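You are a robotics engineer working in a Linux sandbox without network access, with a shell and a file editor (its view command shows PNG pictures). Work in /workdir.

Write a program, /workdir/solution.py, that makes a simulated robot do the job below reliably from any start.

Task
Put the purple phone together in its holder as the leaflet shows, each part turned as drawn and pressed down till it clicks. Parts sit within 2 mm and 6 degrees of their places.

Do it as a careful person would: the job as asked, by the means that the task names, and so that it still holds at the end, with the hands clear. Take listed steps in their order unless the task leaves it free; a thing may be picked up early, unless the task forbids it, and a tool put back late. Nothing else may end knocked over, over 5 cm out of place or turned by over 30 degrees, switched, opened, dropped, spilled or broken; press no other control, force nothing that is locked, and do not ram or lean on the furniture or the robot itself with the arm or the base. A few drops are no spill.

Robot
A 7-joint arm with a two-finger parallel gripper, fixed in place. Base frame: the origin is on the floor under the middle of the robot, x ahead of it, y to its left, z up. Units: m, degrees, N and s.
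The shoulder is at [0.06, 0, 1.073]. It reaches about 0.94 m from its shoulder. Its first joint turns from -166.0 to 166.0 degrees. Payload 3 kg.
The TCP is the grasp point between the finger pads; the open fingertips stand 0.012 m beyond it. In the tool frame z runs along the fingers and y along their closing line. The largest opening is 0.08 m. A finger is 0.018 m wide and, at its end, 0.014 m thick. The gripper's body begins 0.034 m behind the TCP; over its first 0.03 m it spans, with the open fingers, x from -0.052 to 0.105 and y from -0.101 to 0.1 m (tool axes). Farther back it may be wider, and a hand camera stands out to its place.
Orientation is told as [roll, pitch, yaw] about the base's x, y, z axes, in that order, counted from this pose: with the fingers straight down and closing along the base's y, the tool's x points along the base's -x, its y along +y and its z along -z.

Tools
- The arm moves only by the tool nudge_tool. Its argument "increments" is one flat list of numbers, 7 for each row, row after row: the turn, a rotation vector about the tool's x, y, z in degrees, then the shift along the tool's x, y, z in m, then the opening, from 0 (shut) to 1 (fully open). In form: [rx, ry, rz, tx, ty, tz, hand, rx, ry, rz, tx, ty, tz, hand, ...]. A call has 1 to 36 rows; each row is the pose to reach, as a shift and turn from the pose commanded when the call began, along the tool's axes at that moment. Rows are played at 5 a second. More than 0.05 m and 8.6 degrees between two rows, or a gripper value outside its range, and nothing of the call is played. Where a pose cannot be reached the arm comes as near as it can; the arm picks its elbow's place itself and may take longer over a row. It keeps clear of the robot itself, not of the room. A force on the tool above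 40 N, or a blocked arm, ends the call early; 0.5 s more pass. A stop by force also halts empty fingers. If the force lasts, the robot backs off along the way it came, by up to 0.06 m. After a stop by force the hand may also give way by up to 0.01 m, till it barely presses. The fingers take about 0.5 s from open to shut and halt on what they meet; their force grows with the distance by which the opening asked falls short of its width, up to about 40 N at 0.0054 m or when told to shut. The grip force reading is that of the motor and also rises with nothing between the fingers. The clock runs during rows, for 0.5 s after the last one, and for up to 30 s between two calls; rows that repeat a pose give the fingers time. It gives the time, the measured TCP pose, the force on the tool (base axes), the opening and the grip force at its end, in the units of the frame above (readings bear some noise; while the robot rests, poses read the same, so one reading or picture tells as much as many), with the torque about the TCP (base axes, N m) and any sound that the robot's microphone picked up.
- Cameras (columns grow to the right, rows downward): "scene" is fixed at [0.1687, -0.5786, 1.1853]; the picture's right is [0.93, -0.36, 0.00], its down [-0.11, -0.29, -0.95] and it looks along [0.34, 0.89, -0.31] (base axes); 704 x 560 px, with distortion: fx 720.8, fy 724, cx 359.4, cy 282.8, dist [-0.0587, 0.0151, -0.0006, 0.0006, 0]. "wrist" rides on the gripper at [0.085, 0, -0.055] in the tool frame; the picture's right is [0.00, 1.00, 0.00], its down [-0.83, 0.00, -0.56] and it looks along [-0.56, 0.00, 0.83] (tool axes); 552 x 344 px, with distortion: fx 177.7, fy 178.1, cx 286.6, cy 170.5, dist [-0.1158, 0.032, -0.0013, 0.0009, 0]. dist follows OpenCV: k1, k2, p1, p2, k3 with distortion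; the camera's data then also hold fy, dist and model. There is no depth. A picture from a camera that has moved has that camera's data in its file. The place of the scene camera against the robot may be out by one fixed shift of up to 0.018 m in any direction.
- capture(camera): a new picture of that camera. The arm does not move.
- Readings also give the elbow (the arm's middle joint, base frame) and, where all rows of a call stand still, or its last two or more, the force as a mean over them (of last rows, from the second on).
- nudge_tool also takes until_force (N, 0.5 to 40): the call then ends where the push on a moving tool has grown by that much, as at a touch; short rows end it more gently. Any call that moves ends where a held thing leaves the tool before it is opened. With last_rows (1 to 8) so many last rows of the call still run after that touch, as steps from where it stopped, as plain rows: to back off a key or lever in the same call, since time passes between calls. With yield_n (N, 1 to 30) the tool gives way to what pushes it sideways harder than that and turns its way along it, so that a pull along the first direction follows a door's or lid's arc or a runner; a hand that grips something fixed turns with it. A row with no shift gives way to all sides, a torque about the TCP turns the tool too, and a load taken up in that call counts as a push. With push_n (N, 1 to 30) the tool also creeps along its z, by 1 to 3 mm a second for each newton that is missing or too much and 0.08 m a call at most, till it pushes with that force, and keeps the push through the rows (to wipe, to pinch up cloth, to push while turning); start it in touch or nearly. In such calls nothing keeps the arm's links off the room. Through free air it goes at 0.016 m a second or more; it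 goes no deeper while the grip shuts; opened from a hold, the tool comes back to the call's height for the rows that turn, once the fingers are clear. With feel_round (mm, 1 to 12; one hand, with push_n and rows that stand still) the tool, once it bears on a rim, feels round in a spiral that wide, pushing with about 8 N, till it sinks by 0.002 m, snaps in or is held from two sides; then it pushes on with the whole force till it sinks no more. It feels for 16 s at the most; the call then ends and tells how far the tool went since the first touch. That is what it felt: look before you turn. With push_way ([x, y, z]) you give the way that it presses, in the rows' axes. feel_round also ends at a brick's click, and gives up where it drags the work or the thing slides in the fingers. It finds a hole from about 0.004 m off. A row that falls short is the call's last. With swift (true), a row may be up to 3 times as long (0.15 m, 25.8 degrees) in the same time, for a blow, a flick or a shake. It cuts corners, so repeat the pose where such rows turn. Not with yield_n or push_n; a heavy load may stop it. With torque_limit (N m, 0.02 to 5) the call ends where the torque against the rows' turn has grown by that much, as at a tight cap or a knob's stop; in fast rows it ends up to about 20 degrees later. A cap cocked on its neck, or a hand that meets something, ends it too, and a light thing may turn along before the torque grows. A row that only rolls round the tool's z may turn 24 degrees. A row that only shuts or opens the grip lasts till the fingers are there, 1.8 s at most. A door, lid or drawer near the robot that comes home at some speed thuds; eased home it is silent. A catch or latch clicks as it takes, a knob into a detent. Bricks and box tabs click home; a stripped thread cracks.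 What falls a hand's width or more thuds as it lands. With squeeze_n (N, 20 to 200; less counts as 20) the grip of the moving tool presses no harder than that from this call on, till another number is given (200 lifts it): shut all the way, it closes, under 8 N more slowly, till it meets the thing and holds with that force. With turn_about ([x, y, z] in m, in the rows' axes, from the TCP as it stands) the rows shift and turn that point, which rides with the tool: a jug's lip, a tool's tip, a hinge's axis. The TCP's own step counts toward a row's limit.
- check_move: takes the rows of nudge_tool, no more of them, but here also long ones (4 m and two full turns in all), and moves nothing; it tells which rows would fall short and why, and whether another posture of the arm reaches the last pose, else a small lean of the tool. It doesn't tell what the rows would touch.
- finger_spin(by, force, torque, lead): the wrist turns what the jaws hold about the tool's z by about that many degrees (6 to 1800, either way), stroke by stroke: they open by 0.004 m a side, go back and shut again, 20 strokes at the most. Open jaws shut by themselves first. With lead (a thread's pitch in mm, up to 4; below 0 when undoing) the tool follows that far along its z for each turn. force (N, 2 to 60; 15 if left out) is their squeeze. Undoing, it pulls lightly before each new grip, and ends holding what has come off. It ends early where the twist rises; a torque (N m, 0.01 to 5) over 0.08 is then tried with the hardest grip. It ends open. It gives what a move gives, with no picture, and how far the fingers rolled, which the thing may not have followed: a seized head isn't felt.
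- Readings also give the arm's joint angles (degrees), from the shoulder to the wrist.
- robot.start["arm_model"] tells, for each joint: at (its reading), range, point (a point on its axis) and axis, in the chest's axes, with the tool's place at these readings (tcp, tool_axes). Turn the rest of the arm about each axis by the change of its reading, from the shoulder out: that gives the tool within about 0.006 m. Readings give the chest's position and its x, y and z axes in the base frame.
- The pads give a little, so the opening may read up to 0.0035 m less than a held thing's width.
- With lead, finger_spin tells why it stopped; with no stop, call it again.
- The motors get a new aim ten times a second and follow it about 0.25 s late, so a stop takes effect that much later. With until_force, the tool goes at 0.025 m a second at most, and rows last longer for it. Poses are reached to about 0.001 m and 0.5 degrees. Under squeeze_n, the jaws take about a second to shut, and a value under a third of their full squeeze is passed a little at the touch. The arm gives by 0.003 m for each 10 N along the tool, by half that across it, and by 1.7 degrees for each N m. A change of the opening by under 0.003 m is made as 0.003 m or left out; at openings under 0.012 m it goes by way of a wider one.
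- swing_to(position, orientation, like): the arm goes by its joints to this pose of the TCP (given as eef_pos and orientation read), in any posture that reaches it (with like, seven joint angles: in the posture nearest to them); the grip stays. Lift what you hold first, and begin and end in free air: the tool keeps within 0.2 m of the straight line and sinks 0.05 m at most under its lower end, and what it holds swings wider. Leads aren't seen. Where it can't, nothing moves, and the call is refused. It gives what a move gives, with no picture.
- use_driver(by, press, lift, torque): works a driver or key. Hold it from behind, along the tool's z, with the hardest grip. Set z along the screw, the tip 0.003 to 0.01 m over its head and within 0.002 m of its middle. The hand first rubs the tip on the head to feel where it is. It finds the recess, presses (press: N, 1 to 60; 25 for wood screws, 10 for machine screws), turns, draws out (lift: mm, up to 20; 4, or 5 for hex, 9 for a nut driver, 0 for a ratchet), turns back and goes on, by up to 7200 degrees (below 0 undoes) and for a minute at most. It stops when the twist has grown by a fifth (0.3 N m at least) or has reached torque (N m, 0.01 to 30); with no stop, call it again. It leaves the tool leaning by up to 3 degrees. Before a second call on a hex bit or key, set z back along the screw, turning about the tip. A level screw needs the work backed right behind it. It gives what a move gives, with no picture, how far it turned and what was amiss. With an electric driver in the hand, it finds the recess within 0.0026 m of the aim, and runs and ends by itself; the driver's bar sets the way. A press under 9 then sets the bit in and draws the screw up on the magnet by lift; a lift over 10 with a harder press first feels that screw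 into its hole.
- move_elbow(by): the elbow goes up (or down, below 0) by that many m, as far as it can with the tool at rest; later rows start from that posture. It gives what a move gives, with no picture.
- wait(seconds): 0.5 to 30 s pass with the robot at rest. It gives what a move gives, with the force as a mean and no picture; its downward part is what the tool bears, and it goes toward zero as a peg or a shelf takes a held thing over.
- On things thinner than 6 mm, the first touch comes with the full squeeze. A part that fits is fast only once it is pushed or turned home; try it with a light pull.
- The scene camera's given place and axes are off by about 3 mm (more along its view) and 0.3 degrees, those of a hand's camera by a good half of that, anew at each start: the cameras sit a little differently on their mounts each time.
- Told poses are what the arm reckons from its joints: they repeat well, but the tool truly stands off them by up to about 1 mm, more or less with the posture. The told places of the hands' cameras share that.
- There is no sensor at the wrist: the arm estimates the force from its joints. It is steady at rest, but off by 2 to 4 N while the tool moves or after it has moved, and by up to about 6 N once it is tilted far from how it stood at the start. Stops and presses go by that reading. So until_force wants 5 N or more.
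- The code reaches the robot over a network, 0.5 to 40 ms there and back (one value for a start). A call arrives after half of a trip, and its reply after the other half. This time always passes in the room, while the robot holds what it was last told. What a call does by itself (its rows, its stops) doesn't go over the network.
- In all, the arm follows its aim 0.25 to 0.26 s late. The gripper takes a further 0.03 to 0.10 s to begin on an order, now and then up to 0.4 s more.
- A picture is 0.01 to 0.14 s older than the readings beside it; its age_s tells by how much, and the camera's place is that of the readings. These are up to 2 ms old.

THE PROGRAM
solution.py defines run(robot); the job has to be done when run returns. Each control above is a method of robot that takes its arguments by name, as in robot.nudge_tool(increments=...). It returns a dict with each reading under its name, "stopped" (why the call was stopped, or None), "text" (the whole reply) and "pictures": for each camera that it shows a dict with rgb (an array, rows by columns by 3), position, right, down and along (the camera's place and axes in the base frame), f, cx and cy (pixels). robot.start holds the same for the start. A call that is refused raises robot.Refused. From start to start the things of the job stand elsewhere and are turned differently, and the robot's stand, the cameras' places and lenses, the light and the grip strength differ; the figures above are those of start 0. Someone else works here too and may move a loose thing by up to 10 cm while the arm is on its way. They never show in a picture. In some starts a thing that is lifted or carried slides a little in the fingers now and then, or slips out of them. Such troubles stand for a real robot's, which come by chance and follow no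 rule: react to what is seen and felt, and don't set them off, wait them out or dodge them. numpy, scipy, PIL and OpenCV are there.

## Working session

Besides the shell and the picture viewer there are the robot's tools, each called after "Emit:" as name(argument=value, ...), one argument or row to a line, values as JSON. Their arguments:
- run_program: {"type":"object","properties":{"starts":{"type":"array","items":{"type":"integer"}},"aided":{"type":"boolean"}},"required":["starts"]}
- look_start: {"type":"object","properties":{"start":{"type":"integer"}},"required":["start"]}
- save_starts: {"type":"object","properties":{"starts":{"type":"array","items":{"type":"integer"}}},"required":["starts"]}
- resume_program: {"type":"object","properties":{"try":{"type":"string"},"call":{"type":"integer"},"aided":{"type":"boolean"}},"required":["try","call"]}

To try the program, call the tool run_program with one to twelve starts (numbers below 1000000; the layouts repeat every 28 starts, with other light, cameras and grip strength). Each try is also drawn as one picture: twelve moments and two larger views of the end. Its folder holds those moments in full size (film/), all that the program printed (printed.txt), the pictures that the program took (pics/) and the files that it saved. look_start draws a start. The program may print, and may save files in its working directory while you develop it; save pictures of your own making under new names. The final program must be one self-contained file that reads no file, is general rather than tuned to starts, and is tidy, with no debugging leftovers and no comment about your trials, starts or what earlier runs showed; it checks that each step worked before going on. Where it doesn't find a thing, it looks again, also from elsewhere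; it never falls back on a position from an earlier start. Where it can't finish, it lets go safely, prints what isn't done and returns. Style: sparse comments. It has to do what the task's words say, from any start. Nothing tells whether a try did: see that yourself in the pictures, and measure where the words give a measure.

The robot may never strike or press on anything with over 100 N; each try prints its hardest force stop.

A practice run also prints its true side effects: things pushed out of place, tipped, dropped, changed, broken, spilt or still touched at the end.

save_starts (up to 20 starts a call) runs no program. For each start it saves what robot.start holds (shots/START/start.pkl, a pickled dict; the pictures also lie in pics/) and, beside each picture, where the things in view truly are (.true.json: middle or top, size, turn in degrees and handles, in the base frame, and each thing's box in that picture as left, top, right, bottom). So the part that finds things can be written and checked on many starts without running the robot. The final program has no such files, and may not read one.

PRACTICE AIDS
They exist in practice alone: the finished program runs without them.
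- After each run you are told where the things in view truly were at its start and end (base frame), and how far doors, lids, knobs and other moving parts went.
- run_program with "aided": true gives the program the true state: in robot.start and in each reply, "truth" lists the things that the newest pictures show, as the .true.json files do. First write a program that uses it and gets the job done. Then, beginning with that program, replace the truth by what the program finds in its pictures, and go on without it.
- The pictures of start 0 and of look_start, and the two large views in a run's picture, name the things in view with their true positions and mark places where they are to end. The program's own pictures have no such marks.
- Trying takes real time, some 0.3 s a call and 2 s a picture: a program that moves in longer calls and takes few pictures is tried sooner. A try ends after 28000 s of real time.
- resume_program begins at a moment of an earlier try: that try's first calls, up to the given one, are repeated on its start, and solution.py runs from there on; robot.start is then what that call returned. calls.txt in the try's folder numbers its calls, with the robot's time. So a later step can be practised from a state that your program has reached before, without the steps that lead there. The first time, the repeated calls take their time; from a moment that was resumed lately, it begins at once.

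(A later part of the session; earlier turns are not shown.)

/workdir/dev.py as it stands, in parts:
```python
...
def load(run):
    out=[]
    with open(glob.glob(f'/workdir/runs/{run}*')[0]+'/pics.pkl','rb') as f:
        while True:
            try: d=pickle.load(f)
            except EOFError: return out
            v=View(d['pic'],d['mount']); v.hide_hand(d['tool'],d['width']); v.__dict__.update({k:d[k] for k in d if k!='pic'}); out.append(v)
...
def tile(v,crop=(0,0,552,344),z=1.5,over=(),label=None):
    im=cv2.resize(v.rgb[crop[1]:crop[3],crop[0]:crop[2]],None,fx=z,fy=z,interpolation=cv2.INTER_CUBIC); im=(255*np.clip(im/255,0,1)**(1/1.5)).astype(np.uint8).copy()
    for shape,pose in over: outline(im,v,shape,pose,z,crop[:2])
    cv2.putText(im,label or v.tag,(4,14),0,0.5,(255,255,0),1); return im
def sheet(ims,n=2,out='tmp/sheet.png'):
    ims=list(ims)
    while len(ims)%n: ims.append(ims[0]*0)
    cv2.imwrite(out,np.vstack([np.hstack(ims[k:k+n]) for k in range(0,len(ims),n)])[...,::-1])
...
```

```bash
cd /workdir; for s in 2 11; do echo == $s; grep -E "TRIAL|>>" runs/035_start$s/log.txt | cut -c6-150 | sed 's/TRIAL //' ; done; python3 - <<'E'
from dev import *
ims=[]
for r in ('035_start11','035_start2'):
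    V=[v for v in load(r) if v.tag=='all']
    ims+= [tile(v,(126,0,446,200),2.4,label=r) for v in V[:2]]
sheet(ims,2)
E
```

```text
== 2
link_board 150 80 True dw -0.9 0.59 [69.0, 75.1, 16.3, 53.5, -45.2, 129.9, -20.5] (array([ 6., -4., -0.]), 180)
   >> None None ['out of reach, approached as far as the arm can: row 12 (row 12: the arm is stretched; short by 0.001 m and 6.0 degrees)'] [79.3
   >> None None ['out of reach, approached as far as the arm can: row 1 (row 1: the arm is stretched; short by 0.009 m and 2.0 degrees)'] [79.9, 
   >> None None ['out of reach, approached as far as the arm can: row 1 (row 1: the arm is stretched; short by 0.001 m and 5.0 degrees)'] [80.1, 
square_shield 150 90 True dw -0.8 29.42 [79.9, 89.3, 8.1, 23.7, -47.9, 144.6, -35.8] (array([-9.,  5., -0.]), 180)
   >> None None ['out of reach, approached as far as the arm can: row 11 (row 11: the arm is stretched; short by 0.001 m and 6.0 degrees)'] [80.8
   >> None None ['out of reach, approached as far as the arm can: row 1 (row 1: the arm is stretched; short by 0.009 m and 1.0 degrees)'] [80.7, 
   >> None None ['out of reach, approached as far as the arm can: row 1 (row 1: the arm is stretched; short by 0.001 m and 6.0 degrees)'] [81.0, 
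micro_sim 150 80 True dw -1.0 37.27 [80.7, 85.8, 10.0, 24.2, -40.8, 139.3, -29.5] (array([ 9., -6., -1.]), 180)
   >> None None ['out of reach, approached as far as the arm can: row 10 (row 10: the arm is stretched; short by 0.002 m and 9.0 degrees)'] [81.9
   >> None None ['out of reach, approached as far as the arm can: row 1 (row 1: the arm is stretched; short by 0.007 m and 6.0 degrees)'] [83.9, 
   >> None None ['out of reach, approached as far as the arm can: row 1 (row 1: the arm is stretched; short by 0.002 m and 6.0 degrees)'] [89.3, 
memory_card 150 90 True dw -1.0 27.62 [83.9, 82.0, 2.3, 27.4, -27.6, 132.4, -25.9] (array([83., 31.,  5.]), 0)
   >> None None ['out of reach, approached as far as the arm can: row 9 (row 9: the arm is stretched; short by 0.002 m and 8.0 degrees)'] [89.1, 
   >> None None ['out of reach, approached as far as the arm can: row 1 (row 1: the arm is stretched; short by 0.009 m and 6.0 degrees)'] [89.1, 
   >> None None ['out of reach, approached as far as the arm can: row 1 (row 1: the arm is stretched; short by 0.002 m and 8.0 degrees)'] [89.1, 
long_shield 150 80 True dw -1.0 36.48 [89.1, 81.8, -12.4, 24.9, -9.5, 127.1, -25.5] (array([ 34., -88.,  -0.]), 180)
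zoom_camera 150 90 True dw -0.9 0.68 [91.3, 75.2, -18.6, 60.4, -22.3, 126.6, -32.8] (array([-12.,   9.,   1.]), 180)
ear_speaker 150 80 True dw -1.0 0.37 [91.3, 73.1, -16.1, 58.5, -17.8, 122.9, -28.7] (array([ 3., -1.,  1.]), 0)
   >> None None ['out of reach, approached as far as the arm can: row 12 (row 12: the arm is stretched; short by 0.001 m and 5.0 degrees)'] [93.8
   >> None None ['out of reach, approached as far as the arm can: row 1 (row 1: the arm is stretched; short by 0.009 m and 1.0 degrees)'] [94.2, 
   >> None None ['out of reach, approached as far as the arm can: row 1 (row 1: the arm is stretched; short by 0.002 m and 4.0 degrees)'] [93.3, 
coin_motor 150 90 True dw -1.4 28.52 [94.2, 88.3, -28.0, 30.1, -12.8, 141.7, -39.1] (array([ 46., -28.,   1.]), 0)
   >> None None ['out of reach, approached as far as the arm can: row 11 (row 11: the arm is stretched; short by 0.001 m and 6.0 degrees)'] [91.3
   >> None None ['out of reach, approached as far as the arm can: row 1 (row 1: the arm is stretched; short by 0.007 m and 1.0 degrees)'] [94.8, 
   >> None None ['out of reach, approached as far as the arm can: row 1 (row 1: the arm is stretched; short by 0.004 m and 5.0 degrees)'] [94.5, 
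headphone_module 150 80 True dw -0.7 35.68 [94.8, 83.7, -24.7, 31.3, -7.1, 135.9, -32.5] (array([123., -78.,   1.]), 0)
   >> None None ['out of reach, approached as far as the arm can: row 10 (row 10: the arm is stretched; short by 0.003 m and 9.0 degrees)'] [92.9
   >> None None ['out of reach, approached as far as the arm can: row 1 (row 1: the arm is stretched; short by 0.007 m and 6.0 degrees)'] [92.3, 
   >> None None ['out of reach, approached as far as the arm can: row 1 (row 1: the arm is stretched; short by 0.002 m and 6.0 degrees)'] [93.9, 
speaker_block 150 90 True dw -0.7 28.42 [92.3, 86.8, -18.6, 19.5, -6.1, 136.3, -27.1] (array([-26.,  15.,   2.]), 0)
port_board 150 80 True dw -0.7 0.47 [100.5, 64.9, -26.4, 80.7, -11.4, 110.6, -30.5] (array([-57.,  15.,   1.]), 174)
camera_bezel 150 90 True dw -0.9 0.47 [96.9, 75.1, -20.7, 61.1, -16.3, 128.7, -30.9] None
wide_camera 150 80 True dw -0.9 0.64 [97.9, 73.3, -20.1, 59.2, -10.7, 124.1, -27.7] (array([22., -6.,  1.]), 180)
   >> None None ['out of reach, approached as far as the arm can: row 12 (row 12: the arm is stretched; short by 0.002 m and 5.0 degrees)'] [95.3
   >> None None ['out of reach, approached as far as the arm can: row 1 (row 1: the arm is stretched; short by 0.009 m and 2.0 degrees)'] [95.3, 
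   >> None None ['out of reach, approached as far as the arm can: row 1 (row 1: the arm is stretched; short by 0.004 m and 5.0 degrees)'] [95.3, 
selfie_camera 150 90 True dw -1.0 27.82 [95.3, 89.8, -21.5, 24.6, -13.4, 146.5, -33.7] (array([ 70., 106.,   7.]), 0)
   >> None None ['out of reach, approached as far as the arm can: row 11 (row 11: the arm is stretched; short by 0.001 m and 7.0 degrees)'] [95.8
   >> None None ['out of reach, approached as far as the arm can: row 1 (row 1: the arm is stretched; short by 0.009 m and 1.0 degrees)'] [95.9, 
   >> None None ['out of reach, approached as far as the arm can: row 1 (row 1: the arm is stretched; short by 0.003 m and 6.0 degrees)'] [96.4, 
antenna_cover 150 80 True dw -0.8 36.89 [95.9, 83.5, -17.5, 28.8, -7.9, 138.5, -25.8] None
== 11
   >> stopped in row 8: the held thing left the tool; the commanded pose is now the measured one None [] [28.2, 48.4, 19.3, 89.4, -48.4, 95.9, -2
link_board 180 80 False dw -15.0 36.15 [28.2, 48.4, 19.3, 89.4, -48.4, 95.9, -23.9] (array([-20.,  -1.,   1.]), 0)
square_shield 180 90 True dw -0.9 0.95 [50.7, 87.0, 2.9, 36.2, -57.5, 131.7, -42.6] (array([-53.,  -8.,   1.]), 180)
   >> None None ['out of reach, approached as far as the arm can: row 2 (row 2: the arm is stretched; short by 0.009 m and 0.0 degrees)'] [54.1, 
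micro_sim 180 80 True dw -1.2 28.84 [54.1, 87.9, -3.3, 26.5, -47.7, 129.7, -46.2] (array([-29.,  33.,   6.]), 180)
   >> None None ['out of reach, approached as far as the arm can: row 10 (row 10: the arm is stretched; short by 0.002 m and 9.0 degrees)'] [53.3
   >> None None ['out of reach, approached as far as the arm can: row 1 (row 1: the arm is stretched; short by 0.009 m and 7.0 degrees)'] [53.6, 
   >> None None ['out of reach, approached as far as the arm can: row 1 (row 1: the arm is stretched; short by 0.002 m and 7.0 degrees)'] [54.2, 
memory_card 180 90 True dw -1.3 27.72 [53.6, 84.5, -0.5, 25.3, -41.1, 124.0, -42.9] (array([-42.,   5.,  -0.]), 0)
   >> None None ['out of reach, approached as far as the arm can: row 8 (row 8: the arm is stretched; short by 0.001 m and 5.0 degrees)'] [52.0, 
   >> None None ['out of reach, approached as far as the arm can: row 1 (row 1: the arm is stretched; short by 0.008 m and 6.0 degrees)'] [53.1, 
   >> None None ['out of reach, approached as far as the arm can: row 1 (row 1: the arm is stretched; short by 0.002 m and 6.0 degrees)'] [53.2, 
long_shield 180 80 True dw -1.2 34.96 [53.1, 83.0, 1.1, 22.8, -33.8, 117.5, -40.4] (array([ 70., -71.,   6.]), 90)
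zoom_camera 180 90 True dw -1.1 0.31 [50.3, 69.4, 0.8, 68.4, -48.2, 121.6, -29.6] (array([10., -1.,  2.]), 0)
ear_speaker 180 80 True dw -1.0 0.49 [48.3, 69.7, 6.2, 63.2, -47.0, 118.8, -28.3] (array([-9., -2.,  2.]), 0)
   >> None None ['out of reach, approached as far as the arm can: row 2 (row 2: the arm is stretched; short by 0.007 m and 0.0 degrees)'] [68.9, 
coin_motor 180 90 True dw -1.2 22.72 [68.9, 94.6, -44.5, 30.4, -15.7, 130.5, -56.0] (array([19., 13.,  2.]), 180)
   >> None None ['out of reach, approached as far as the arm can: row 11 (row 11: the arm is stretched; short by 0.002 m and 6.0 degrees)'] [69.0
   >> None None ['out of reach, approached as far as the arm can: row 1 (row 1: the arm is stretched; short by 0.007 m and 1.0 degrees)'] [68.5, 
   >> None None ['out of reach, approached as far as the arm can: row 1 (row 1: the arm is stretched; short by 0.004 m and 5.0 degrees)'] [68.8, 
headphone_module 180 80 True dw -0.8 36.05 [68.5, 89.8, -44.9, 28.6, -4.5, 125.5, -51.4] (array([-1., -1.,  4.]), 90)
   >> None None ['out of reach, approached as far as the arm can: row 9 (row 9: the arm is stretched; short by 0.002 m and 6.0 degrees)'] [67.4, 
   >> None None ['out of reach, approached as far as the arm can: row 1 (row 1: the arm is stretched; short by 0.007 m and 7.0 degrees)'] [67.4, 
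   >> None None ['out of reach, approached as far as the arm can: row 1 (row 1: the arm is stretched; short by 0.001 m and 7.0 degrees)'] [67.4, 
speaker_block 180 90 True dw -0.9 28.7 [67.4, 86.5, -42.9, 27.3, 3.2, 119.8, -47.0] (array([-16., 102.,  14.]), 90)
port_board 180 80 True dw -0.9 0.59 [86.5, 72.4, -44.5, 85.8, -7.9, 97.2, -46.2] (array([-13.,  -4.,   2.]), 174)
camera_bezel 180 90 True dw -1.1 2.12 [79.5, 79.4, -38.6, 66.4, -15.7, 114.4, -45.9] None
wide_camera 180 80 True dw -0.7 0.46 [76.0, 78.3, -34.3, 59.0, -13.2, 113.7, -43.0] (array([14., -4.,  2.]), 0)
   >> None None ['out of reach, approached as far as the arm can: row 12 (row 12: the arm is stretched; short by 0.002 m and 7.0 degrees)'] [70.0
   >> None None ['out of reach, approached as far as the arm can: row 1 (row 1: the arm is stretched; short by 0.009 m and 2.0 degrees)'] [69.9, 
   >> None None ['out of reach, approached as far as the arm can: row 1 (row 1: the arm is stretched; short by 0.004 m and 6.0 degrees)'] [70.3, 
selfie_camera 180 90 True dw -0.9 28.12 [69.9, 92.8, -41.3, 25.7, -11.7, 133.2, -51.6] (array([-64.,  93.,   4.]), 90)
   >> stopped in row 2: the force on the tool passed its limit at 40 N (the readings are from after the stop); the commanded pose is now the meas
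   >> None None ['out of reach, approached as far as the arm can: row 10 (row 10: the arm is stretched; short by 0.002 m and 5.0 degrees)'] [68.8
   >> None None ['out of reach, approached as far as the arm can: row 1 (row 1: the arm is stretched; short by 0.008 m and 3.0 degrees)'] [71.7, 
   >> None None ['out of reach, approached as far as the arm can: row 1 (row 1: the arm is stretched; short by 0.003 m and 6.0 degrees)'] [69.7, 
antenna_cover 180 80 True dw -0.6 36.45 [71.7, 84.9, -39.6, 32.7, -2.4, 123.1, -45.8] None
```

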